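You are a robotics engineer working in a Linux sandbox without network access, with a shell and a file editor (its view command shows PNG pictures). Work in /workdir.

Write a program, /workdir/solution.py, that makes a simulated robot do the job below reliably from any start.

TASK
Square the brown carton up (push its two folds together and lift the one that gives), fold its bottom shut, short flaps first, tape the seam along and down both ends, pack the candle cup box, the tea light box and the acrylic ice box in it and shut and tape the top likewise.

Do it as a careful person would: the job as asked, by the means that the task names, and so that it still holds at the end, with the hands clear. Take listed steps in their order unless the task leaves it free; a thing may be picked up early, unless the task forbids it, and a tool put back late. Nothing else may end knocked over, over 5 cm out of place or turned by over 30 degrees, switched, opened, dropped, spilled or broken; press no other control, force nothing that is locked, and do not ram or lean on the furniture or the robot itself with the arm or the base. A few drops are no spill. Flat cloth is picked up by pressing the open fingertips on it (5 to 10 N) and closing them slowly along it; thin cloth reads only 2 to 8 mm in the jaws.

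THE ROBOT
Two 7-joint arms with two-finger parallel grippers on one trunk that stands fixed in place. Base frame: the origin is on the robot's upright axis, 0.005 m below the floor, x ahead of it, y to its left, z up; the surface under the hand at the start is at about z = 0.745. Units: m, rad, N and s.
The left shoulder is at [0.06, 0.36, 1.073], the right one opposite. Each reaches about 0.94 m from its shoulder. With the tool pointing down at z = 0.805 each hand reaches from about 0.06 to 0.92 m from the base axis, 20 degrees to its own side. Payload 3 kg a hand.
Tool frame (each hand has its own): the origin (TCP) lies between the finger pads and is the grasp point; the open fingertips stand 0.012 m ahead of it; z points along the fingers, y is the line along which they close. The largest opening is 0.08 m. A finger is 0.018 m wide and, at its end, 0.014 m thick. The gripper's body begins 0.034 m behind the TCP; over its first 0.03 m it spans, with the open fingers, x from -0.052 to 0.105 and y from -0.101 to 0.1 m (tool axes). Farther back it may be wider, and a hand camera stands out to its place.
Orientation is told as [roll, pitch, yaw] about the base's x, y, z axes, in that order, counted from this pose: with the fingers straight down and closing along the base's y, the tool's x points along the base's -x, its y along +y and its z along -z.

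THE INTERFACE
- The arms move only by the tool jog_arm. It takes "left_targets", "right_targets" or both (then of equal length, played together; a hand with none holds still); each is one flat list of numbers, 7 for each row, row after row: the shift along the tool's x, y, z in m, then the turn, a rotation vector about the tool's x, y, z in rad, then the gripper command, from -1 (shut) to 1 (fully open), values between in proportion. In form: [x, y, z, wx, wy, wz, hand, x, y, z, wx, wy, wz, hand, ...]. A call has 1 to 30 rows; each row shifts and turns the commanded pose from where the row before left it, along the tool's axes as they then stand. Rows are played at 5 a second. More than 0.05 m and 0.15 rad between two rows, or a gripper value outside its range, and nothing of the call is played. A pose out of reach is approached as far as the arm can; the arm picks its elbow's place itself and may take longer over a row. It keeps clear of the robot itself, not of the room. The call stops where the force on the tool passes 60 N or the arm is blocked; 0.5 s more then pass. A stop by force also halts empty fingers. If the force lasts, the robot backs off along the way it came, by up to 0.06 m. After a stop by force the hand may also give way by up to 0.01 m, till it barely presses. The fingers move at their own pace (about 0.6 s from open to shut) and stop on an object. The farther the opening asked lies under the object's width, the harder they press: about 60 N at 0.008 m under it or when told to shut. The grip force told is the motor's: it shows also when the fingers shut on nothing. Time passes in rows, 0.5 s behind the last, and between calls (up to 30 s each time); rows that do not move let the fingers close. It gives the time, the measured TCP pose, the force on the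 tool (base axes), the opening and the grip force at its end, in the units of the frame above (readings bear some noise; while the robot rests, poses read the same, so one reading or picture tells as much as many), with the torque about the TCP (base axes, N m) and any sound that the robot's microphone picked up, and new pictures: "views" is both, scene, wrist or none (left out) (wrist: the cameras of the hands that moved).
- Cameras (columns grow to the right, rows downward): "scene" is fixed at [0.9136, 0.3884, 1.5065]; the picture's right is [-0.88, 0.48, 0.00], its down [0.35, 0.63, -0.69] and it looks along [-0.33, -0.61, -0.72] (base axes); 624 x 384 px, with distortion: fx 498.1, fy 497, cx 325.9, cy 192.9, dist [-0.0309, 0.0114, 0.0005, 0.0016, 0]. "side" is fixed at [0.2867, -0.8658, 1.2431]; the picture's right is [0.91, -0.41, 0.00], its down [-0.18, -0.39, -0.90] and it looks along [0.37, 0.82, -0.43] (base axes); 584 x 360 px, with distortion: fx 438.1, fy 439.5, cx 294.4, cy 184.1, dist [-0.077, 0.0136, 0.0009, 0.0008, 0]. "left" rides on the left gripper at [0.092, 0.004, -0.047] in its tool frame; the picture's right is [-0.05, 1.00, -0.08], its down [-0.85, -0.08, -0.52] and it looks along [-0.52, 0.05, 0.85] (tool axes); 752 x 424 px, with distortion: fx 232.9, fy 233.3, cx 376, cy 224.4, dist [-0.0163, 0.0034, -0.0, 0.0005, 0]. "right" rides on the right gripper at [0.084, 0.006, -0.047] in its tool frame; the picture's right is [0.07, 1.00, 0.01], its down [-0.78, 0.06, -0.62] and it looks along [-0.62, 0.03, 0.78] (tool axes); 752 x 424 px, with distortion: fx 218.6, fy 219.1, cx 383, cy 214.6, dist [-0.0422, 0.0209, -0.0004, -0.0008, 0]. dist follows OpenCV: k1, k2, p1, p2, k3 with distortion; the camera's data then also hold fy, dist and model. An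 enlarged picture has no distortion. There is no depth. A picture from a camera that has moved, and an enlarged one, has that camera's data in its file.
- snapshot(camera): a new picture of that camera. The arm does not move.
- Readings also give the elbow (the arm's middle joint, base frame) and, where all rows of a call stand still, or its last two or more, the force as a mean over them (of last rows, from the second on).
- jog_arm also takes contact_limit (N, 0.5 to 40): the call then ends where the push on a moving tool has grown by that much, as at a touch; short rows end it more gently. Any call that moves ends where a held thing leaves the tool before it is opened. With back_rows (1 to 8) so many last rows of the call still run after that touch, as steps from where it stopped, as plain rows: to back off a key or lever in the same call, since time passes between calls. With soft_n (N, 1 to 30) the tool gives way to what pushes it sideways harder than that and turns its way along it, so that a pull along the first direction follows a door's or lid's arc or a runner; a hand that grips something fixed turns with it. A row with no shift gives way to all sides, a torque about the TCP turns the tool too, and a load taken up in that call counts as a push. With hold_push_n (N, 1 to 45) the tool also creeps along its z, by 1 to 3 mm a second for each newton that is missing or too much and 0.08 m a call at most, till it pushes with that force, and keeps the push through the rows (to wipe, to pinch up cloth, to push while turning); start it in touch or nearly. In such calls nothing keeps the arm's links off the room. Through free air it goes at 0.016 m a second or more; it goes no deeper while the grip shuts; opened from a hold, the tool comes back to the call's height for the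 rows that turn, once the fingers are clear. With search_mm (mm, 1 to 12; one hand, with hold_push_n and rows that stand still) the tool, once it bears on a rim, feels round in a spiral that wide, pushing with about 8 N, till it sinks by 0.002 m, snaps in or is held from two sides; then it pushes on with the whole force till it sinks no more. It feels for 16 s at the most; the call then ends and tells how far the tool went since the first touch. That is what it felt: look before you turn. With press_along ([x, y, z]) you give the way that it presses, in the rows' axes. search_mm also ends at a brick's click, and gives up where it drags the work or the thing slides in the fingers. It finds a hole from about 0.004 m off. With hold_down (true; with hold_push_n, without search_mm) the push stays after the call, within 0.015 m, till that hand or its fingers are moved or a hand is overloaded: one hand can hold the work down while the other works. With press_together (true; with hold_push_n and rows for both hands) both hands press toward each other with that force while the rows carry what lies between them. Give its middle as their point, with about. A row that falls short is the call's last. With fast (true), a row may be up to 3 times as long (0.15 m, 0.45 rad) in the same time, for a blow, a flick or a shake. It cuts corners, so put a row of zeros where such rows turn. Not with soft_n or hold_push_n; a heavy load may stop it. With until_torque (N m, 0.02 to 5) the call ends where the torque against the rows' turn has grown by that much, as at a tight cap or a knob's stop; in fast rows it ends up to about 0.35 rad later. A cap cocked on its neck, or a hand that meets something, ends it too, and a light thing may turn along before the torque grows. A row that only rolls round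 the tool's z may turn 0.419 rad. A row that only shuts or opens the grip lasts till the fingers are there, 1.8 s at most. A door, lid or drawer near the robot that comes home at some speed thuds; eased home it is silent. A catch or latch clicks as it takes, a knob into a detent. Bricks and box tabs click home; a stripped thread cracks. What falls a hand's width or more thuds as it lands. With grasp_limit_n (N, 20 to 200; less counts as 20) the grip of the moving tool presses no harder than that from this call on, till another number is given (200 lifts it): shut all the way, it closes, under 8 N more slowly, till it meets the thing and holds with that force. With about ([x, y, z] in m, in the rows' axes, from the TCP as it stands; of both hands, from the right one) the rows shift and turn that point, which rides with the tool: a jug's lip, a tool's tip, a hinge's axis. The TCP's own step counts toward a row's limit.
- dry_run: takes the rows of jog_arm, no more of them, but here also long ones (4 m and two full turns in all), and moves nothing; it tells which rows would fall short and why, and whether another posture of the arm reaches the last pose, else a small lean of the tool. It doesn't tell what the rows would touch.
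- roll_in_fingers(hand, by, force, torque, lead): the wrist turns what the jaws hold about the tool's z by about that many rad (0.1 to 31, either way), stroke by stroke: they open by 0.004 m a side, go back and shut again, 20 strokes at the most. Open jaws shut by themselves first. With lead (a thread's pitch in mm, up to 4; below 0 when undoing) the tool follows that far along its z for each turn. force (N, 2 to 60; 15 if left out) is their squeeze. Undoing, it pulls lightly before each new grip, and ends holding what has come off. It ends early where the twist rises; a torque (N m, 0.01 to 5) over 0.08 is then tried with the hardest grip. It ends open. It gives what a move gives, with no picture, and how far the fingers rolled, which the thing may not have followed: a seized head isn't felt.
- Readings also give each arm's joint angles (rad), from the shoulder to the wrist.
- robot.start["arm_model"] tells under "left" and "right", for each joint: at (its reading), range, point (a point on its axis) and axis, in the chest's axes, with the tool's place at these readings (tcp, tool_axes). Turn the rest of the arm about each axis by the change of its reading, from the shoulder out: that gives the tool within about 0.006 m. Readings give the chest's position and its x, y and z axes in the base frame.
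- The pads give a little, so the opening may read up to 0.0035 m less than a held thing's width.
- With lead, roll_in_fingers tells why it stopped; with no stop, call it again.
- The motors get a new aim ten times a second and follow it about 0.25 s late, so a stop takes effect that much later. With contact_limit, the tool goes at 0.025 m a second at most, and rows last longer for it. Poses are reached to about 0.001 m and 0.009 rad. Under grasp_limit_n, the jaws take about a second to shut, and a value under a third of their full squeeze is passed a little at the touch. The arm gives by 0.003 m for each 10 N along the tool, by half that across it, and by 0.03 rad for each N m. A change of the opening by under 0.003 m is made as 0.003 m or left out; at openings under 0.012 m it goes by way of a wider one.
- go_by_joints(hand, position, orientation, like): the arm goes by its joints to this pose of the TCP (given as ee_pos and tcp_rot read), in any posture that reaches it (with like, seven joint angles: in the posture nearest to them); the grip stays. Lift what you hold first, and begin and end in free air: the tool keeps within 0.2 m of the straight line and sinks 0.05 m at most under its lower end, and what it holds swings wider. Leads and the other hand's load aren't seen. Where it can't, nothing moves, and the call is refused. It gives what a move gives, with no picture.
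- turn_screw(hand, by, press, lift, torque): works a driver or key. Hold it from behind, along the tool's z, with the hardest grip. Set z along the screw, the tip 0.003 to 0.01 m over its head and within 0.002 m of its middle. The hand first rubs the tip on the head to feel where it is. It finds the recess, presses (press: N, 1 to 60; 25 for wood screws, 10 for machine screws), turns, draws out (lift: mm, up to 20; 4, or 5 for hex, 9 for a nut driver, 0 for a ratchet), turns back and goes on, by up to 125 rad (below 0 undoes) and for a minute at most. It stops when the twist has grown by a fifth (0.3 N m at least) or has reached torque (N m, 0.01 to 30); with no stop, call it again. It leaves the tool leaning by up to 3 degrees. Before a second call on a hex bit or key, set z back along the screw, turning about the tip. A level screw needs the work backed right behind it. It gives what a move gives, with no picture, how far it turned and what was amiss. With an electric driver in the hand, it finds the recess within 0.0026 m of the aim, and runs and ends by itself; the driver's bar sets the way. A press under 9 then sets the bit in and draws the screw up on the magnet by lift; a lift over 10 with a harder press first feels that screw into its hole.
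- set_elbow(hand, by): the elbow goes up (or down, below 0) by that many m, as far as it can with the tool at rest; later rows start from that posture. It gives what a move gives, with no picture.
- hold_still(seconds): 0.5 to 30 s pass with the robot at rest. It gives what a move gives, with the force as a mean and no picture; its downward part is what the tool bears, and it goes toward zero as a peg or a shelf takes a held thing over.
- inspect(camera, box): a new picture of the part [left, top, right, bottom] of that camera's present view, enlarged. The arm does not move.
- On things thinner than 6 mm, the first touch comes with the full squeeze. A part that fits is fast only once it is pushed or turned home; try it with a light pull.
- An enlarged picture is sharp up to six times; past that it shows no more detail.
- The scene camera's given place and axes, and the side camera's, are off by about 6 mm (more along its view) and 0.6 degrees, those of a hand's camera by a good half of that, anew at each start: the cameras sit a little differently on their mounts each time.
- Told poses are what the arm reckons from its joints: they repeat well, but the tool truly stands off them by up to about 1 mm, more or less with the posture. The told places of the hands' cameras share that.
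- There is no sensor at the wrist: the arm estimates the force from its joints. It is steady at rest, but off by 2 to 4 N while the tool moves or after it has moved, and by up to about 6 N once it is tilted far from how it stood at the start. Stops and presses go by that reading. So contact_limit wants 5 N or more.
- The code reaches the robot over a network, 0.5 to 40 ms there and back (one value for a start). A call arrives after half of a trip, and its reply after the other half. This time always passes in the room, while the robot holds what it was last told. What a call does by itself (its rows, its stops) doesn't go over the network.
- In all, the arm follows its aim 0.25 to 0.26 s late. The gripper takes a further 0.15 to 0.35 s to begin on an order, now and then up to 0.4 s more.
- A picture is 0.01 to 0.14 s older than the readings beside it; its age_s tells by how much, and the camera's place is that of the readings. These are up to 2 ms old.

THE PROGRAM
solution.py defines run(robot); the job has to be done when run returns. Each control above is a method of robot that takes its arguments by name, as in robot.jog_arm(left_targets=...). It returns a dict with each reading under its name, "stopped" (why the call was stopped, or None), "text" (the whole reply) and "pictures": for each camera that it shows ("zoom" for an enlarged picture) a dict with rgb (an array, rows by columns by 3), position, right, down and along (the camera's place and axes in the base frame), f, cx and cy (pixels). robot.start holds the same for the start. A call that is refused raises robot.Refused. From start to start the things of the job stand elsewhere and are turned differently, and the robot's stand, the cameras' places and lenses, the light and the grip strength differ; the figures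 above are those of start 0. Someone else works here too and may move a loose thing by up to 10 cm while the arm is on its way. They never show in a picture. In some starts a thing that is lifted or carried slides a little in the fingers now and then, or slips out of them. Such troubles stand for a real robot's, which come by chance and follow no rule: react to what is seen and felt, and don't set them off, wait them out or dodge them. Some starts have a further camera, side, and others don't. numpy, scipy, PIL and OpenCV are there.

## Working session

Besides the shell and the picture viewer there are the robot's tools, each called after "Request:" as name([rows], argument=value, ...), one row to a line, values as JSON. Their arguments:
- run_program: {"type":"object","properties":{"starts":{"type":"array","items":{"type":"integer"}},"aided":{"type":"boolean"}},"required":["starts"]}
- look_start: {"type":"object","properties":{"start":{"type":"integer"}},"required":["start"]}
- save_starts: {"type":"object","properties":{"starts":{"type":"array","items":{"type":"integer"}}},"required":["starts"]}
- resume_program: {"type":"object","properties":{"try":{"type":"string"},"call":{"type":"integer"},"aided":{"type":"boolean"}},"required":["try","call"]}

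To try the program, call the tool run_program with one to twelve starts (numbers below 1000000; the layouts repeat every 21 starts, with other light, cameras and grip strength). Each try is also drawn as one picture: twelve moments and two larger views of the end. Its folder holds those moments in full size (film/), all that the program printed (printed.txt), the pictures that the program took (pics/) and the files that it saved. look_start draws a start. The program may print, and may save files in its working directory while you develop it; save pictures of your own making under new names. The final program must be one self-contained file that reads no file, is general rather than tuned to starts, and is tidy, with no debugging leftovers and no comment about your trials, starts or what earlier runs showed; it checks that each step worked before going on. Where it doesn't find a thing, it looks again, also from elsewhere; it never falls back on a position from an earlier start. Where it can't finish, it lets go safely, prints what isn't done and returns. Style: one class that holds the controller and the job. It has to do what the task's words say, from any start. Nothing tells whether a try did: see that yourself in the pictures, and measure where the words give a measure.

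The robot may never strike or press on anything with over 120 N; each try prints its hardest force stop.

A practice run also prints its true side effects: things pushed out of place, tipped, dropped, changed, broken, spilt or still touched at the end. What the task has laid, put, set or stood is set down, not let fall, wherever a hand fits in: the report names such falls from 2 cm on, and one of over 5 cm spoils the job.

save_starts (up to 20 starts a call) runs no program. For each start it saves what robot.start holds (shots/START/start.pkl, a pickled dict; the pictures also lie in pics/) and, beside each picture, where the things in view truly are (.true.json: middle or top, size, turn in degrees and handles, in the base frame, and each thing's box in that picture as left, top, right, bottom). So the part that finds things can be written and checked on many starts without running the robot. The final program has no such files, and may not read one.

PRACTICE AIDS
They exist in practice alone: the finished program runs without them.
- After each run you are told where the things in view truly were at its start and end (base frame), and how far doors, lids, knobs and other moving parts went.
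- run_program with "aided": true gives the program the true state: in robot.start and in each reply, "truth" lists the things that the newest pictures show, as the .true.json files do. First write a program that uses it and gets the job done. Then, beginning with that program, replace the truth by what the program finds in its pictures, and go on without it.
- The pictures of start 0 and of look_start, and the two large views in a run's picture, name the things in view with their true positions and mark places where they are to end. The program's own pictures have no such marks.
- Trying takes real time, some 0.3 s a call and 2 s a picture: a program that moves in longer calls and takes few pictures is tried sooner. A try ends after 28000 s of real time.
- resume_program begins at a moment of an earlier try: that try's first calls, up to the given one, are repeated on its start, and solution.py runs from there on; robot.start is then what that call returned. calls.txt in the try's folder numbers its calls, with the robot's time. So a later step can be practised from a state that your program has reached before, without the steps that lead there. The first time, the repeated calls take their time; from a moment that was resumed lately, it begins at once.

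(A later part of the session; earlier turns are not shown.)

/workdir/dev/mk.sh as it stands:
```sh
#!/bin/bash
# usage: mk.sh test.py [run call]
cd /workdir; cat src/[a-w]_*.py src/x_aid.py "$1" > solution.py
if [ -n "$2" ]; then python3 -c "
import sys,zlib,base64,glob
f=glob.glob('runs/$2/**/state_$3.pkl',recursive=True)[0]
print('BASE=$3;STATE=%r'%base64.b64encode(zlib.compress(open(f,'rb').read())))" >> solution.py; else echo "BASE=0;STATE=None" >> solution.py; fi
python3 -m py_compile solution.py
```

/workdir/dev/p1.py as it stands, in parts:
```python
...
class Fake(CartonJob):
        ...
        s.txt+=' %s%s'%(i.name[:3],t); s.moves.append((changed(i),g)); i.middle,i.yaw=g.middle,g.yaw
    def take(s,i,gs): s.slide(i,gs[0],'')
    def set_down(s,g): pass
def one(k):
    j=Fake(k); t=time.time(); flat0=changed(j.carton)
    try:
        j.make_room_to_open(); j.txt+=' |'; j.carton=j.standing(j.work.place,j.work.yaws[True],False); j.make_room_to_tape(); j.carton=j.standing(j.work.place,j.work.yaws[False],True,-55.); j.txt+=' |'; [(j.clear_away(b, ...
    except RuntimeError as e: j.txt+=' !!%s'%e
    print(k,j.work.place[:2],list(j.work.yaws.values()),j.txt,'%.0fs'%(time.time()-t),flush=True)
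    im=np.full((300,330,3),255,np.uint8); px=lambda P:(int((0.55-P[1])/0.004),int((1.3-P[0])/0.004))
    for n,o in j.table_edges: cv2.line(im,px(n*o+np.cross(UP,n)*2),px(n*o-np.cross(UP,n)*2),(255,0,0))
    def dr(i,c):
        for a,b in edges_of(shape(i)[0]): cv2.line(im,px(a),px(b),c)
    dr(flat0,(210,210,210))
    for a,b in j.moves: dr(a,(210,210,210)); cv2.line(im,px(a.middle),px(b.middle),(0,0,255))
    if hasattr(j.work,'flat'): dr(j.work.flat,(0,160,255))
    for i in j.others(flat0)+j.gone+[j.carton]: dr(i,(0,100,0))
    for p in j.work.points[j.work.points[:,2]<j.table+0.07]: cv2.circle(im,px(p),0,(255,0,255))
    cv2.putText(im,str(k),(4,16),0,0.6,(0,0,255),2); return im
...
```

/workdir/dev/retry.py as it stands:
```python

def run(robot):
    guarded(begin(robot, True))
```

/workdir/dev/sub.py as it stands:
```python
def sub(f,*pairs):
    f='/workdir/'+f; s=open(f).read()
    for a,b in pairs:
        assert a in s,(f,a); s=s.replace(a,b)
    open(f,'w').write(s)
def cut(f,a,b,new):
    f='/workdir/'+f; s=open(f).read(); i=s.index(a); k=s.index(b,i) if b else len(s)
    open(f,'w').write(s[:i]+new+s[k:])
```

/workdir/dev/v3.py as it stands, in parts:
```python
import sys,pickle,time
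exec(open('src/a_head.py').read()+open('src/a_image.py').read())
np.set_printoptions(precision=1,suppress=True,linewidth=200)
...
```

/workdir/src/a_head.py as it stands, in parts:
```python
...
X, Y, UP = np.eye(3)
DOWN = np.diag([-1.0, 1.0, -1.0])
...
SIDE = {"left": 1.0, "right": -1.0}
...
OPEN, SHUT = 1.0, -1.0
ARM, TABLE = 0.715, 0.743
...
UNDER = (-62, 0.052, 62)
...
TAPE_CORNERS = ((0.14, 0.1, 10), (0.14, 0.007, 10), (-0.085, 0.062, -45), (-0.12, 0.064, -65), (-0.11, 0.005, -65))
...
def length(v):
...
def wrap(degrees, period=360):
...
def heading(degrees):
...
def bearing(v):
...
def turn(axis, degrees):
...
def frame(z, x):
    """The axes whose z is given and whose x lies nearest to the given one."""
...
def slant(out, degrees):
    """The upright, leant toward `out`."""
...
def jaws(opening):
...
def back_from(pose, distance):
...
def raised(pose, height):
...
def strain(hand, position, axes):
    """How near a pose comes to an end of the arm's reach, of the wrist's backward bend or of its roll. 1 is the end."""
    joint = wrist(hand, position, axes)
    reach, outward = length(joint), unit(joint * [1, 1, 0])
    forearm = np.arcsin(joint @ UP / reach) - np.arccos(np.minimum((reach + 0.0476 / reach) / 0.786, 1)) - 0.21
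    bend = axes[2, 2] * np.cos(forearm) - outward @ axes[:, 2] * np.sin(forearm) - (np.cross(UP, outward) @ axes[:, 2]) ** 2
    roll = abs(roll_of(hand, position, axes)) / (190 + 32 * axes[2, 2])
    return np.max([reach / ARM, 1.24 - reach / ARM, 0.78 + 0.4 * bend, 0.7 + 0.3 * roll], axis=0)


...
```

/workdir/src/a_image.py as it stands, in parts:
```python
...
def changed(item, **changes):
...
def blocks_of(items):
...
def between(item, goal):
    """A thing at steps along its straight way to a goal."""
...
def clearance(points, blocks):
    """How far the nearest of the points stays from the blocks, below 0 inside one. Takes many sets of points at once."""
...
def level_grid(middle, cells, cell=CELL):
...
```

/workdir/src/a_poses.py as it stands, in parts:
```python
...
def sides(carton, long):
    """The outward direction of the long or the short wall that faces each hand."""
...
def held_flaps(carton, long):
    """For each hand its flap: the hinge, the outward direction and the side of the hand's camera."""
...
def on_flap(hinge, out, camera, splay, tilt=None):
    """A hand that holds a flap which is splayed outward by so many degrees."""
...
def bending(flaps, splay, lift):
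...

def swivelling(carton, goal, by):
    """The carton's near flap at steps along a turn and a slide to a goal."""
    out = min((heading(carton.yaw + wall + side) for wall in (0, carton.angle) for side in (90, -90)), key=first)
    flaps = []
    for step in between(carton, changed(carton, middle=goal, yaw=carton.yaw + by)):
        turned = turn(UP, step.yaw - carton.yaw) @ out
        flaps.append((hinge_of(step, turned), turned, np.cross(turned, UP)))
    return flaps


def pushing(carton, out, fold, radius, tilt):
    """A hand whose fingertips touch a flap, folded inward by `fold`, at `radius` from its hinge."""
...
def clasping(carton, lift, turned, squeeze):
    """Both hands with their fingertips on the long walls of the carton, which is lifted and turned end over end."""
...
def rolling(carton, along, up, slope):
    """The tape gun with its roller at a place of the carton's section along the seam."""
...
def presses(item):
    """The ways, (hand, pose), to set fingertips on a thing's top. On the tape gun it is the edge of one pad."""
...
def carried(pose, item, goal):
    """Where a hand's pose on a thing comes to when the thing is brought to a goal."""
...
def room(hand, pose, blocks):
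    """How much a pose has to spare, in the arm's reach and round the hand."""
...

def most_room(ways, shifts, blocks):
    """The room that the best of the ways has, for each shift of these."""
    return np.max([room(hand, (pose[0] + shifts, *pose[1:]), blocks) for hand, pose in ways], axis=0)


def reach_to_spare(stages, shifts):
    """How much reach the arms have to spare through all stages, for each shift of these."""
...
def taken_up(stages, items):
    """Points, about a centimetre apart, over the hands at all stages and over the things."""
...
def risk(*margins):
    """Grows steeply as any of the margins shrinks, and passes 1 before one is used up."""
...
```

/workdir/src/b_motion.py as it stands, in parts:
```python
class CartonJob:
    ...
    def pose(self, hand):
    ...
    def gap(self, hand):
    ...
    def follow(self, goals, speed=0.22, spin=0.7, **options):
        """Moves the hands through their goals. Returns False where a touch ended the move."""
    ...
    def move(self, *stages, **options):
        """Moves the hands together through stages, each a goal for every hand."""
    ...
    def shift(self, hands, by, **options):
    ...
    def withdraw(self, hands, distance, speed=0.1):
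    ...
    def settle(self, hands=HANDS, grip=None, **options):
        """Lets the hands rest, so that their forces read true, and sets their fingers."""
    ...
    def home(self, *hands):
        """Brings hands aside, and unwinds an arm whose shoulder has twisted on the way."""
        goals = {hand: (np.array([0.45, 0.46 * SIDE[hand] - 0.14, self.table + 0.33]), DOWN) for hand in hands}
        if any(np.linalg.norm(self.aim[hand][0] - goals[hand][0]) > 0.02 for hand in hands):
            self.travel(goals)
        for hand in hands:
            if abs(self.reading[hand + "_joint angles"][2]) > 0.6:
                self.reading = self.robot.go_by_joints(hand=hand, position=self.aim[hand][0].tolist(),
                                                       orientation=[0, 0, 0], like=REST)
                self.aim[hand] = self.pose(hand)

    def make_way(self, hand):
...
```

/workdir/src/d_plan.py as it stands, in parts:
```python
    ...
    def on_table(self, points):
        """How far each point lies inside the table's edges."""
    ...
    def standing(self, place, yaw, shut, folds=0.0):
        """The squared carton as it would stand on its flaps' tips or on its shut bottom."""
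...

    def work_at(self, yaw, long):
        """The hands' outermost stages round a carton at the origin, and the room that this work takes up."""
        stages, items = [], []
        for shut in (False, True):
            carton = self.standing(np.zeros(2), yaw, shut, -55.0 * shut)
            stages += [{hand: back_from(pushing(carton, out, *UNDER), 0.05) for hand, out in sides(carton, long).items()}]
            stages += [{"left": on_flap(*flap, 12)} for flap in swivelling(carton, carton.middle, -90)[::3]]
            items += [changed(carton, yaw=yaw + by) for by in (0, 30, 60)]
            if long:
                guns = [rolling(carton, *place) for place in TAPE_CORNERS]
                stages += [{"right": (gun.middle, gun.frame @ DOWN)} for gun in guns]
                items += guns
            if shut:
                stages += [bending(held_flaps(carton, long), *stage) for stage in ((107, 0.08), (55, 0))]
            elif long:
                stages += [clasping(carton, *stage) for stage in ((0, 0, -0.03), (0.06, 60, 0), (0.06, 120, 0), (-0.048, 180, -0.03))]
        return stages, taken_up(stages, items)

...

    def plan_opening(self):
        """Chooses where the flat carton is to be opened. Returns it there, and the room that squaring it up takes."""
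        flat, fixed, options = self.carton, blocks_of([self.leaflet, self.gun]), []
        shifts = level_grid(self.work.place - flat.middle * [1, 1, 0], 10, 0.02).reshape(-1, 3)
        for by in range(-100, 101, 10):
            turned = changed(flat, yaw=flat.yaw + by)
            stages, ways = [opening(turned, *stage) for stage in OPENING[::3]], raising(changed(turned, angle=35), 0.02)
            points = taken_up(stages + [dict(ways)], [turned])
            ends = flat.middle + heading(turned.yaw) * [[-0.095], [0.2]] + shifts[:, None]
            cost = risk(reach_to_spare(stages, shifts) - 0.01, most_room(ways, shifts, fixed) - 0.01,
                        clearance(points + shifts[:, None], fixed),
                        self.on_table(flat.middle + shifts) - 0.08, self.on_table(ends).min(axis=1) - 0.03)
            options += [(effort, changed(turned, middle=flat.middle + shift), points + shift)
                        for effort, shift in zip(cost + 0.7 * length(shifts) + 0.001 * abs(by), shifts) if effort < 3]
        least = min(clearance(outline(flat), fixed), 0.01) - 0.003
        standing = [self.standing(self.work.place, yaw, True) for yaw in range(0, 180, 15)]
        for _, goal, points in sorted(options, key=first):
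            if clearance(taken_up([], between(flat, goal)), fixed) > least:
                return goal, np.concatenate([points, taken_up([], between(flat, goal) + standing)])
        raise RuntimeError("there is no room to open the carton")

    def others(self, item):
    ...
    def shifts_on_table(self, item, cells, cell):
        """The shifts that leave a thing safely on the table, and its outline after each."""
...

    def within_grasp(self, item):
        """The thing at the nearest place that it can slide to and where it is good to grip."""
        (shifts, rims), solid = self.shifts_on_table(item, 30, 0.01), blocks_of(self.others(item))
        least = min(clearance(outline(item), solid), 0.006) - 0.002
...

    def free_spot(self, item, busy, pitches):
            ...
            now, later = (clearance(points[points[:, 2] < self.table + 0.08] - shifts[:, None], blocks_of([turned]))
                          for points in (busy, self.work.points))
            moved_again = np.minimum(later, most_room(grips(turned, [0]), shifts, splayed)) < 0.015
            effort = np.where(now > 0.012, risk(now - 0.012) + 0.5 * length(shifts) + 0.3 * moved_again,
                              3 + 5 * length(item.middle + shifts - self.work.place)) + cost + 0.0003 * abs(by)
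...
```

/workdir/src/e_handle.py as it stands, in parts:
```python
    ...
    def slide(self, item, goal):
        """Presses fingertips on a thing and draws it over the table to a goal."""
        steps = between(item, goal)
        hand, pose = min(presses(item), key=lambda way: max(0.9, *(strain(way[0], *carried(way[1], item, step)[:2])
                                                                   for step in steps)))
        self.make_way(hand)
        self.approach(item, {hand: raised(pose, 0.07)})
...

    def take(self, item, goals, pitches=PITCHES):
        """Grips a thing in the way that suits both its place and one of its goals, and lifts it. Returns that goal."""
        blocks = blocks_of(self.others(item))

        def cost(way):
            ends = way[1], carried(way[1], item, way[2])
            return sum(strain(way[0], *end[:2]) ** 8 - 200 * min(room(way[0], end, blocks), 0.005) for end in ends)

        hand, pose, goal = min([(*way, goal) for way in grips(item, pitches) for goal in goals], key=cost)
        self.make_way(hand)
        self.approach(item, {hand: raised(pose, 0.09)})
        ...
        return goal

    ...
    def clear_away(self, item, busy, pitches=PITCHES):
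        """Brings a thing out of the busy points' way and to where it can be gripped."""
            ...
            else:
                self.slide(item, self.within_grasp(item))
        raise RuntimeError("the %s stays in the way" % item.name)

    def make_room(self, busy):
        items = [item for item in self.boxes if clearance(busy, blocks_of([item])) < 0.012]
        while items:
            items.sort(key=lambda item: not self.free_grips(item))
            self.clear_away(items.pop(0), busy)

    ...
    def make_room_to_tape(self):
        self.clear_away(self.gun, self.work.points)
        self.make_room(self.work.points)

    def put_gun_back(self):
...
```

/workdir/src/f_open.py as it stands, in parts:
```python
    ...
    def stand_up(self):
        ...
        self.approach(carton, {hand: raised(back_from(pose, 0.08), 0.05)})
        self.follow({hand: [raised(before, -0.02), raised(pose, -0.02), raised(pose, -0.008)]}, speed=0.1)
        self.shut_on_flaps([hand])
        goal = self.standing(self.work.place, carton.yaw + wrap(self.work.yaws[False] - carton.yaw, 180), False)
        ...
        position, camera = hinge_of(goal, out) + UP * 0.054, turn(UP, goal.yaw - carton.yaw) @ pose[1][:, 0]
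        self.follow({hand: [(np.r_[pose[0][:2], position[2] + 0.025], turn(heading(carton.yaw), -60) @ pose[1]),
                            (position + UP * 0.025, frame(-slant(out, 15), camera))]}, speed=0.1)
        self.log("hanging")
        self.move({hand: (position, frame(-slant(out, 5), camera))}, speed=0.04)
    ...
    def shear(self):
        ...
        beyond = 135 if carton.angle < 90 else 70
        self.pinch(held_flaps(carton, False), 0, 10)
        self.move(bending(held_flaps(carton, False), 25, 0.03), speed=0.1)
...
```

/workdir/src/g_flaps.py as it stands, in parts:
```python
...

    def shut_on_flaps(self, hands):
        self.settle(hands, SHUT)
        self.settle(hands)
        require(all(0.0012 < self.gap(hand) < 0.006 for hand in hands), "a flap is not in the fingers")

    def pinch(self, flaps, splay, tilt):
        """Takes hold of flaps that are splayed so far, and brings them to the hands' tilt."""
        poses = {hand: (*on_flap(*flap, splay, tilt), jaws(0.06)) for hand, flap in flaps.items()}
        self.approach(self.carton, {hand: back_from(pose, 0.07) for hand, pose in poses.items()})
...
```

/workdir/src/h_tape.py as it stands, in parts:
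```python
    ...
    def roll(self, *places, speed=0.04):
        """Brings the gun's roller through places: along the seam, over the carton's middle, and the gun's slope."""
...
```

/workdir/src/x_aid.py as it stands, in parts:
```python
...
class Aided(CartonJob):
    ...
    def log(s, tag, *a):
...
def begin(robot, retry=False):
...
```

```bash
cd /workdir && grep "work:" runs/068_start*/log.txt | awk '!s[$1]++' | cut -c1-120; cat > dev/t.py <<'E'

def run(robot):
    s = self = begin(robot); carton = s.carton; long = True
    by = wrap(self.work.yaws[long] - carton.yaw + 60, 180) - 60
    goal = changed(carton, middle=self.work.place + UP * carton.middle[2], yaw=carton.yaw + by)
    flaps = swivelling(carton, goal.middle, by)
    self.make_way("left")
    self.pinch({"left": flaps[0]}, -carton.folds[round((bearing(flaps[0][1]) - carton.yaw) / 90) % 4], 12); s.log('pinched', s.pose('left')[0])
    self.move(*(bending({"left": flap}, 12, 0.001) for flap in flaps), speed=0.08, spin=0.5); s.log('turned', s.pose('left')[0], s.gap('left')); s.robot.snapshot(camera='left')
    self.settle(['left'], jaws(0.04)); s.log('opened')
    self.withdraw(['left'], 0.06); s.log('away')
E
dev/mk.sh dev/t.py 068_start1 163
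```

```text
runs/068_start1/log.txt:12 work: [ 0.592 -0.032  0.   ] {True: 0, False: -90} [0.17 0.03]
runs/068_start1/log.txt:29 work: [ 0.592 -0.032  0.   ] {True: 0, False: -90} [0.17 0.03]
runs/068_start10/log.txt:12 work: [0.512 0.16  0.   ] {True: 10, False: -90} [0.4  0.12]
runs/068_start10/log.txt:42 work: [0.512 0.16  0.   ] {True: 10, False: -90} [0.4  0.12]
runs/068_start10/log.txt:53 work: [0.512 0.16  0.   ] {True: 10, False: -90} [0.4  0.12]
runs/068_start13/log.txt:12 work: [ 0.608 -0.016  0.   ] {True: 0, False: -90} [0.27 0.09]
runs/068_start14/log.txt:12 work: [0.48  0.064 0.   ] {True: 10, False: -90} [0.47 0.08]
runs/068_start2/log.txt:12 work: [ 0.608 -0.016  0.   ] {True: 0, False: -90} [0.18 0.03]
runs/068_start4/log.txt:12 work: [ 0.576 -0.016  0.   ] {True: 0, False: -90} [0.17 0.01]
```

Request:
resume_program(try="068_start1", call=163, aided=true)

```text
start 1: the program ran to its end; ended at 427 s after 19 calls; force stops 0; side effects: none; picture: runs/069_start1/film.png
truly, at the start (base frame, m): brown carton middle [0.579, -0.194, 0.749], turned -60.0 degrees; candle cup box middle [0.466, -0.067, 0.769], turned 30.0 degrees; brown carton inside top [0.54, -0.216, 0.819], turned -60.0 degrees; tea light box middle [0.59, 0.057, 0.767], turned 138.0 degrees; acrylic ice box middle [0.683, -0.035, 0.768], turned 132.0 degrees; brown carton back bottom flap middle [0.574, -0.353, 0.758], turned to 0.0 degrees (shut 90.0, open 0.0); brown carton right bottom flap middle [0.591, -0.375, 0.752], turned to -0.0 degrees (shut 90.0, open 0.0); brown carton front bottom flap middle [0.505, -0.237, 0.749], turned to 0.0 degrees (shut 90.0, open 0.0); brown carton back wall middle [0.647, -0.31, 0.758], turned to 178.0 degrees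 (shut 90.0, open 0.0); brown carton right wall middle [0.661, -0.334, 0.752], turned to 2.0 degrees (shut 90.0, open 0.0); brown carton left bottom flap middle [0.495, -0.211, 0.756], turned to 0.0 degrees (shut 90.0, open 0.0); brown carton left wall middle [0.565, -0.17, 0.756], turned to 2.0 degrees (shut 90.0, open 0.0); brown carton left top flap middle [0.635, -0.129, 0.756], turned to 0.0 degrees (shut 90.0, open 0.0); brown carton back top flap middle [0.72, -0.267, 0.758], turned to 0.0 degrees (shut 90.0, open 0.0); brown carton right top flap middle [0.731, -0.293, 0.752], turned to -0.0 degrees (shut 90.0, open 0.0); brown carton front top flap middle [0.652, -0.151, 0.749], turned to 0.0 degrees (shut 90.0, open 0.0)
truly, at the end (base frame, m): brown carton middle [0.589, 0.03, 0.867], turned -170.0 degrees; candle cup box middle [0.779, 0.2, 0.769], turned 4.0 degrees; tea light box middle [0.8, -0.169, 0.767], turned 108.0 degrees; acrylic ice box middle [0.772, 0.067, 0.768], turned -138.0 degrees; brown carton front bottom flap middle [0.589, 0.031, 0.952], turned to -1.5 degrees (shut 90.0, open 0.0); brown carton left bottom flap middle [0.662, -0.026, 0.927], turned to 66.2 degrees (shut 90.0, open 0.0); brown carton right bottom flap middle [0.534, -0.052, 0.926], turned to 68.4 degrees (shut 90.0, open 0.0); brown carton back bottom flap middle [0.608, -0.115, 0.951], turned to -11.8 degrees (shut 90.0, open 0.0); brown carton left wall middle [0.693, -0.022, 0.867], turned to 86.8 degrees (shut 90.0, open 0.0); brown carton right wall middle [0.503, -0.056, 0.867], turned to 86.8 degrees (shut 90.0, open 0.0); brown carton back wall middle [0.607, -0.108, 0.867], turned to 93.2 degrees (shut 90.0, open 0.0); brown carton left top flap middle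 [0.694, -0.022, 0.785], turned to -1.3 degrees (shut 90.0, open 0.0); brown carton right top flap middle [0.503, -0.056, 0.785], turned to 1.1 degrees (shut 90.0, open 0.0); brown carton back top flap middle [0.607, -0.108, 0.781], turned to -0.1 degrees (shut 90.0, open 0.0)
truly, parts that move: brown carton back bottom flap turns from 90 (shut) to 0 (open) degrees: 0 at the start, -27.6 to 0 on the way, -11.8 at the end; brown carton right bottom flap turns from 90 (shut) to 0 (open) degrees: -0 at the start, -23.3 to 116.6 on the way, 68.4 at the end; brown carton front bottom flap turns from 90 (shut) to 0 (open) degrees: 0 at the start, -2.5 to 0.1 on the way, -1.5 at the end; brown carton back wall turns from 90 (shut) to 0 (open) degrees: 178 at the start, 45.5 to 178 on the way, 93.2 at the end; brown carton right wall turns from 90 (shut) to 0 (open) degrees: 2 at the start, 2 to 134.5 on the way, 86.8 at the end; brown carton left bottom flap turns from 90 (shut) to 0 (open) degrees: 0 at the start, -28.4 to 113 on the way, 66.2 at the end; brown carton left wall turns from 90 (shut) to 0 (open) degrees: 2 at the start, 2 to 134.5 on the way, 86.8 at the end; brown carton left top flap turns from 90 (shut) to 0 (open) degrees: 0 at the start, -1.9 to 0 on the way, -1.3 at the end
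```

```bash
cd /workdir && sed 's/  */ /g' runs/069_start1/log.txt | cut -c1-220
```

```text
166 approach: carton off [1. 0. 0.] yaw 0.2 ang 90.8 | there off [1. 0. 0.] yaw 0.0 ang 90.6 | gain 0.00 support 0.48
172 pinched: [ 0.5149 -0.0236 0.9657] L[0.9 0.3 0.3] R[-1.5 1.4 -0.4] | th 90.1 bb=-12 fb=-2 lb=66 rb=68 mid [ 0.601 -0.023 0.878] yaw -90.1 T [ 0.16 -0. -0.99]
175 turned: [0.5908 0.0463 0.9667] 0.0034 L[-0.3 0.6 1. ] R[ 0.3 0. -0.3] | th 87.5 bb=-12 fb=-2 lb=66 rb=68 mid [ 0.589 -0.04 0.879] yaw -179.7 T [-0. -0.16 -0.99]
179 opened: L[0.5 0.9 1. ] R[ 0.4 0.2 -0.2] | th 86.8 bb=-12 lb=66 rb=68 mid [ 0.598 -0.04 0.867] yaw -169.7 T [ 0. 0. -1.]
182 away: L[ 1.1 -1.3 -0.5] R[-0.4 -1.2 0.2] | th 86.8 bb=-12 lb=66 rb=68 mid [ 0.598 -0.039 0.867] yaw -169.8 T [ 0. 0. -1.]
```

```bash
cd /workdir && for r in 065_start10 055_start0 059_start0; do echo "# $r"; grep -o "^[0-9]* [a-z ]*:\|| th [0-9.]*\|^== .*" runs/$r/log.txt | tr '\n' ' ' | grep -o "th [0-9.]*\|step [0-9]* [a-z_]*" | tr '\n' ' ' | sed 's/th //g; s/step [0-9]* //g'; echo; done
```

```text
# 065_start10
survey 2.0 2.0 2.0 make_room_to_open 2.0 2.0 lay_out 2.0 2.0 4.5 86.1 open_up 40.0 40.7 stand_up 90.3 shear 89.4 89.4 fold_short_flaps 87.2 swivel 87.6 87.6 87.4 87.4 87.2 fold_long_flaps 87.2 make_room_to_tape 87.2 87.2 87.1 87.2 87.2 tape 87.2 87.2 87.2 87.2 87.2 
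# 055_start0
survey 2.0 2.0 make_room_to_open 2.0 lay_out 2.0 2.0 4.8 87.2 open_up 30.3 30.7 stand_up 86.3 88.3 shear 49.4 64.8 
# 059_start0
87.5 87.4 fold_short_flaps 86.7 swivel 88.3 88.2 88.3 fold_long_flaps 88.3 make_room_to_tape 88.3 88.3 88.3 88.3 88.3 tape 88.3 88.2 88.2 turn_over 88.3 splay 88.2 swivel 88.2 splay 88.2 88.2 pack 88.2 88.2 pack 88.2 88.2 pack 88.2 88.2 fold_short_flaps 88.2 swivel 88.2 88.2 88.2 fold_long_flaps 88.2 88.2 88.2 88.2 88.2 88.2 
```

```bash
cd /workdir && cat > tmp/e.py <<'E'
import sys; sys.path.insert(0,'dev')
from sub import *
sub('src/a_head.py',
 ('''    """How near a pose comes to an end of the arm's reach, of the wrist's backward bend or of its roll. 1 is the end."""''',
  '''    """How near a pose comes to the other hand's home or to an end of the reach, the wrist's bend or its roll. 1 is the end."""'''),
 ("    return np.max([reach / ARM, 1.24 - reach / ARM,","    across = 0.73 - SIDE[hand] * (position - axes[:, 2] * 0.1) @ Y\n    return np.max([across, reach / ARM, 1.24 - reach / ARM,"))
sub('src/b_motion.py',("0.46 * SIDE[hand] - 0.14","0.56 * SIDE[hand] - 0.04"))
sub('src/a_poses.py',
 ('''    """The carton's near flap at steps along a turn and a slide to a goal."""
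    out = min((heading(carton.yaw + wall + side) for wall in (0, carton.angle) for side in (90, -90)), key=first)
    flaps = []
''','''    """The carton's near flap at steps along a turn and a slide to a goal."""
    out, flaps = near_flap(carton)[0], []
'''),
 ('def swivelling(','''def near_flap(carton):
    """The outward direction and the fold of the open flap that faces the robot, or else the left."""
    outs = [heading(carton.yaw + side + wall) for side in (-90, 90) for wall in (carton.angle, 180)]
    return min(zip(outs, carton.folds), key=lambda flap: flap[0] @ [1, -0.5, 0] + (flap[1] > 25))


def swivelling('''))
sub('src/g_flaps.py',
 ('''    def shut_on_flaps(self, hands):
        self.settle(hands, SHUT)
        self.settle(hands)
''','''    def shut_on_flaps(self, hands, lift=0.0):
        self.settle(hands, SHUT)
        self.shift(hands, UP * lift)
'''),
 ("(*on_flap(*flap, splay, tilt), jaws(0.06))","(*on_flap(*flap, splay, tilt), jaws(0.026 + 0.001 * abs(tilt - splay)))"),
 ('''        flaps = swivelling(carton, goal.middle, by)
''','''        flaps, splay = swivelling(carton, goal.middle, by), -near_flap(carton)[1]
        tilt = np.clip(splay, 0, 20)
'''),
 ("-carton.folds[round((bearing(flaps[0][1]) - carton.yaw) / 90) % 4], 12)","splay, tilt)"),
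 ('bending({"left": flap}, 12, 0.001)','bending({"left": flap}, tilt, 0.001)'))
sub('src/f_open.py',
 ("raised(pose, -0.008)]","raised(pose, 0.005)]"),
 ("self.shut_on_flaps([hand])","self.shut_on_flaps([hand], lift=0.18)"),
 ('''        self.follow({hand: [(np.r_[pose[0][:2], position[2] + 0.025], turn(heading(carton.yaw), -60) @ pose[1]),
                            (position + UP * 0.025, frame(-slant(out, 15), camera))]}, speed=0.1)
''','''        self.move({hand: (position + UP * 0.06, frame(-slant(out, 10), camera))}, speed=0.12)
'''),
 ("self.pinch(held_flaps(carton, False), 0, 10)","self.pinch(held_flaps(carton, False), 5 - np.mean(carton.folds[::2]), 10)"))
sub('dev/p1.py',("def take(s,i,gs)","def take(s,i,gs,*a)"))
E
python3 tmp/e.py; OMP_NUM_THREADS=1 python3 dev/p1.py
```

```text
0 [ 0.56 -0.02] [0, -90]  [0.19 0.02] can tea acr | | 17s
1 [ 0.59 -0.03] [0, -90]  [0.17 0.03] can tea acr | acr(slide) acr | 30s
2 [ 0.61 -0.02] [0, -90]  [0.18 0.03] can tea acr | tap(slide) acr | can tea acr 30s
3 [ 0.56 -0.02] [0, -90]  [0.18 0.01] acr can(slide) can tea | | 18s
4 [ 0.58 -0.02] [0, -90]  [0.17 0.01] can tea acr | tap(slide) | can tea(slide) 21s
5 [ 0.59 -0.02] [0, -90]  [0.18 0.03] can acr | tap(slide) tea | 21s
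7 [ 0.62 -0.13] [0, -90]  [0.33 0.09] can tea | tap(slide) | acr 13s
6 [ 0.56 -0.02] [0, -90]  [0.18 0.01] can tea | tap(slide) acr | 19s
8 [0.56 0.  ] [0, -90]  [0.2  0.01] can tea | tap(slide) acr | can tea 20s
9 [ 0.58 -0.05] [0, -90]  [0.25 0.05] can tea acr | tap(slide) acr | can tea 23s
10 [0.51 0.16] [10, -90]  [0.4  0.12] can tea acr | !!the tape gun cannot be got at 16s
12 [ 0.59 -0.03] [0, -90]  [0.16 0.03] tea acr | tap(slide) | 19s
11 [ 0.58 -0.02] [0, -90]  [0.17 0.01] can tea acr | acr | 29s
14 [0.48 0.06] [10, -90]  [0.47 0.08] can tea acr | | can 18s
13 [ 0.61 -0.02] [0, -90]  [0.27 0.09] can tea acr | tap | tea 29s
16 [0.61 0.02] [0, -80]  [0.23 0.08] can tea acr | | 18s
15 [ 0.61 -0.05] [0, -90]  [0.2  0.05] can tea acr | tap(slide) tea acr | acr 33s
17 [0.56 0.02] [0, -90]  [0.27 0.03] can tea acr | | 16s
18 [0.46 0.08] [10, -90]  [0.43 0.08] can tea acr | | 19s
19 [0.51 0.03] [5, -90]  [0.34 0.04] can tea | acr | tea 21s
20 [ 0.59 -0.03] [0, -90]  [0.18 0.04] can tea acr | tap(slide) | can 23s
```

```bash
cd /workdir && python3 -c "
import cv2,numpy as np
a=cv2.imread('tmp/a.png'); g=lambda k:a[k//6*300:k//6*300+300,k%6*330:k%6*330+330]
cv2.imwrite('tmp/b.png',cv2.resize(np.hstack([g(10),g(1)]),None,fx=1.7,fy=1.7))"
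```

```text
(no output)
```

View /workdir/tmp/b.png

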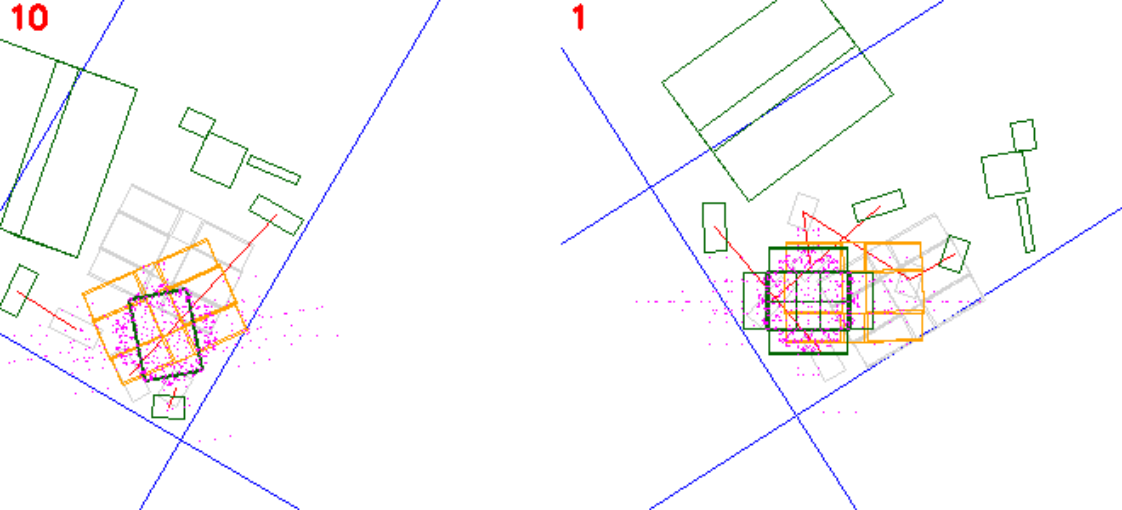

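```bash
cd /workdir && cat > tmp/e.py <<'E'
import sys; sys.path.insert(0,'dev')
from sub import *
cut('src/d_plan.py','    def work_at(','    def plan_opening','''    def work_at(self, yaw, long, closings=(False, True)):
        """The hands' outermost stages round a carton at the origin, and the room that this work takes up.
        Of the closing work, only that is counted for which the carton stands as `closings` tells."""
        stages, items = [], []
        for shut in (False, True):
            carton = self.standing(np.zeros(2), yaw, shut, -55.0 * shut)
            stages += [{"left": on_flap(*flap, 12)} for flap in swivelling(carton, carton.middle, -90)[::3]]
            items += [changed(carton, yaw=yaw + by) for by in (0, 30, 60)]
            if shut:
                stages += [bending(held_flaps(carton, long), *stage) for stage in ((107, 0.08), (55, 0))]
            elif long:
                stages += [clasping(carton, *stage) for stage in ((0, 0, -0.03), (0.06, 60, 0), (0.06, 120, 0), (-0.048, 180, -0.03))]
            if shut in closings:
                guns = [rolling(carton, *place) for place in TAPE_CORNERS if long]
                stages += [{hand: back_from(pushing(carton, out, *UNDER), 0.05) for hand, out in sides(carton, long).items()}]
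                stages += [{"right": (gun.middle, gun.frame @ DOWN)} for gun in guns]
                items += guns
        return stages, taken_up(stages, items)

    def plan_work(self):
        """Chooses where the carton is to stand, and its yaws for work on the long and on the short flaps."""
        places, options = level_grid(X * 0.56, 10, 0.016).reshape(-1, 3), {True: [], False: []}
        for long, yaw in ((True, 0), (True, 5), (True, 10), (False, -100), (False, -90), (False, -80)):
            stages, points = self.work_at(yaw, long)
            leaflet, gun = (clearance(points + places[:, None], blocks_of([item])) for item in (self.leaflet, self.gun))
            cost = risk(reach_to_spare(stages, places), leaflet, self.on_table(places) - 0.11) + 0.1 * risk(gun.clip(0))
            options[long].append((cost + 0.004 * abs(wrap(yaw, 90)) + 0.5 * length(places - X * 0.56), yaw))
        best = sum(np.min([*map(first, choices)], axis=0) for choices in options.values()).argmin()
        yaws = {long: min(choices, key=lambda choice: choice[0][best])[1] for long, choices in options.items()}
        early, whole = (np.concatenate([self.work_at(yaw, long, closings)[1] for long, yaw in yaws.items()]) + places[best]
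                        for closings in ([False], [False, True]))
        self.work = SimpleNamespace(place=places[best], yaws=yaws, till_packed=early, till_done=whole)
        self.log("work")

''')
sub('src/d_plan.py',
 ('''    def within_grasp(self, item):
        """The thing at the nearest place that it can slide to and where it is good to grip."""
        (shifts, rims), solid = self.shifts_on_table(item, 30, 0.01), blocks_of(self.others(item))''',
  '''    def within_grasp(self, item, others):
        """The thing at the nearest place that it can slide to among the others, and where it is good to grip."""
        (shifts, rims), solid = self.shifts_on_table(item, 30, 0.01), blocks_of(others)'''),
 ("(busy, self.work.points)","(busy, self.work.till_packed)"),("0.3 * moved_again","0.5 * moved_again"))
sub('src/e_handle.py',
 ("self.within_grasp(item))","self.within_grasp(item, self.others(item)))"),
 ('''        steps = between(item, goal)
        hand, pose = min(presses(item), key=lambda way: max(0.9, *(strain(way[0], *carried(way[1], item, step)[:2])
                                                                   for step in steps)))
''','''        steps, blocks = between(item, goal), blocks_of(self.others(item))
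        hand, pose = min(presses(item), key=lambda way: max(toil(way[0], carried(way[1], item, step), blocks) for step in steps))
'''),
 ('''        blocks = blocks_of(self.others(item))

        def cost(way):
            ends = way[1], carried(way[1], item, way[2])
            return sum(strain(way[0], *end[:2]) ** 8 - 200 * min(room(way[0], end, blocks), 0.005) for end in ends)

        hand, pose, goal = min([(*way, goal) for way in grips(item, pitches) for goal in goals], key=cost)
''','''        blocks = blocks_of(self.others(item))
        _, hand, pose, goal = min([(toil(hand, pose, blocks) + toil(hand, carried(pose, item, goal), blocks), hand, pose, goal)
                                   for hand, pose in grips(item, pitches) for goal in goals], key=first)
'''),
 ('''    def make_room(self, busy):
''','''    def make_room(self, busy):
        """Clears the boxes from the busy points, and from the way by which the tape gun is drawn within reach."""
        busy = np.concatenate([busy, taken_up([], between(self.gun, self.within_grasp(self.gun, [self.leaflet])))])
'''),
 ('''        self.clear_away(self.gun, self.work.points)
        self.make_room(self.work.points)
''','''        self.make_room(self.work.till_packed)
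        self.clear_away(self.gun, self.work.till_done)
'''))
sub('src/a_poses.py',('def most_room(','''def toil(hand, pose, blocks):
    """Ranks poses: by their strain, unless they lack room."""
    return max(strain(hand, *pose[:2]), 0.88) ** 8 - 200 * min(room(hand, pose, blocks), 0.005)


def most_room('''))
sub('dev/p1.py',("j.work.points[j.work.points[:,2]","j.work.till_packed[j.work.till_packed[:,2]"))
E
python3 tmp/e.py; OMP_NUM_THREADS=1 python3 dev/p1.py | sort -n | sed 's/  */ /g'
```

```text
0 [ 0.56 -0.02] [0, -90] [] can tea acr | | 18s
1 [ 0.59 -0.03] [0, -90] [] can tea acr | | acr(slide) 24s
2 [ 0.61 -0.02] [0, -90] [] can tea acr | acr tap(slide) | can tea acr 31s
3 [ 0.56 -0.02] [0, -90] [] acr can(slide) can tea | | tea 21s
4 [ 0.58 -0.02] [0, -90] [] can tea acr | tap(slide) | can tea(slide) 23s
5 [ 0.59 -0.02] [0, -90] [] can acr | tea tap(slide) | 21s
6 [ 0.56 -0.02] [0, -90] [] can tea | acr tap(slide) | 23s
7 [ 0.62 -0.13] [0, -90] [] can tea | tap(slide) | tea acr 15s
8 [0.56 0. ] [0, -90] [] can tea | acr tap(slide) | can tea 21s
9 [ 0.58 -0.05] [0, -90] [] can tea acr | acr tap(slide) | tea acr(slide) acr 30s
10 [0.51 0.16] [10, -90] [] can tea acr | tap(slide) | acr(slide) 18s
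11 [ 0.58 -0.02] [0, -90] [] can tea acr | acr | 30s
12 [ 0.59 -0.03] [0, -90] [] tea acr | tap(slide) | 20s
13 [ 0.61 -0.02] [0, -90] [] can tea acr | tap | tea 30s
14 [0.48 0.06] [10, -90] [] can tea acr | | can 19s
15 [ 0.61 -0.05] [0, -90] [] can tea acr | tea tap(slide) tap | tea 32s
16 [0.61 0.02] [0, -80] [] can tea acr | | 19s
17 [0.56 0.02] [0, -90] [] can tea acr | | 17s
18 [0.46 0.08] [10, -90] [] can tea acr | | 19s
19 [0.51 0.03] [5, -90] [] can tea | | tea acr 18s
20 [ 0.59 -0.03] [0, -90] [] can tea acr | tap(slide) | 22s
```

```bash
cd /workdir && dev/mk.sh dev/retry.py; OMP_NUM_THREADS=1 python3 dev/smoke.py
```

```text
The carton is packed, shut and taped.
453 calls
```

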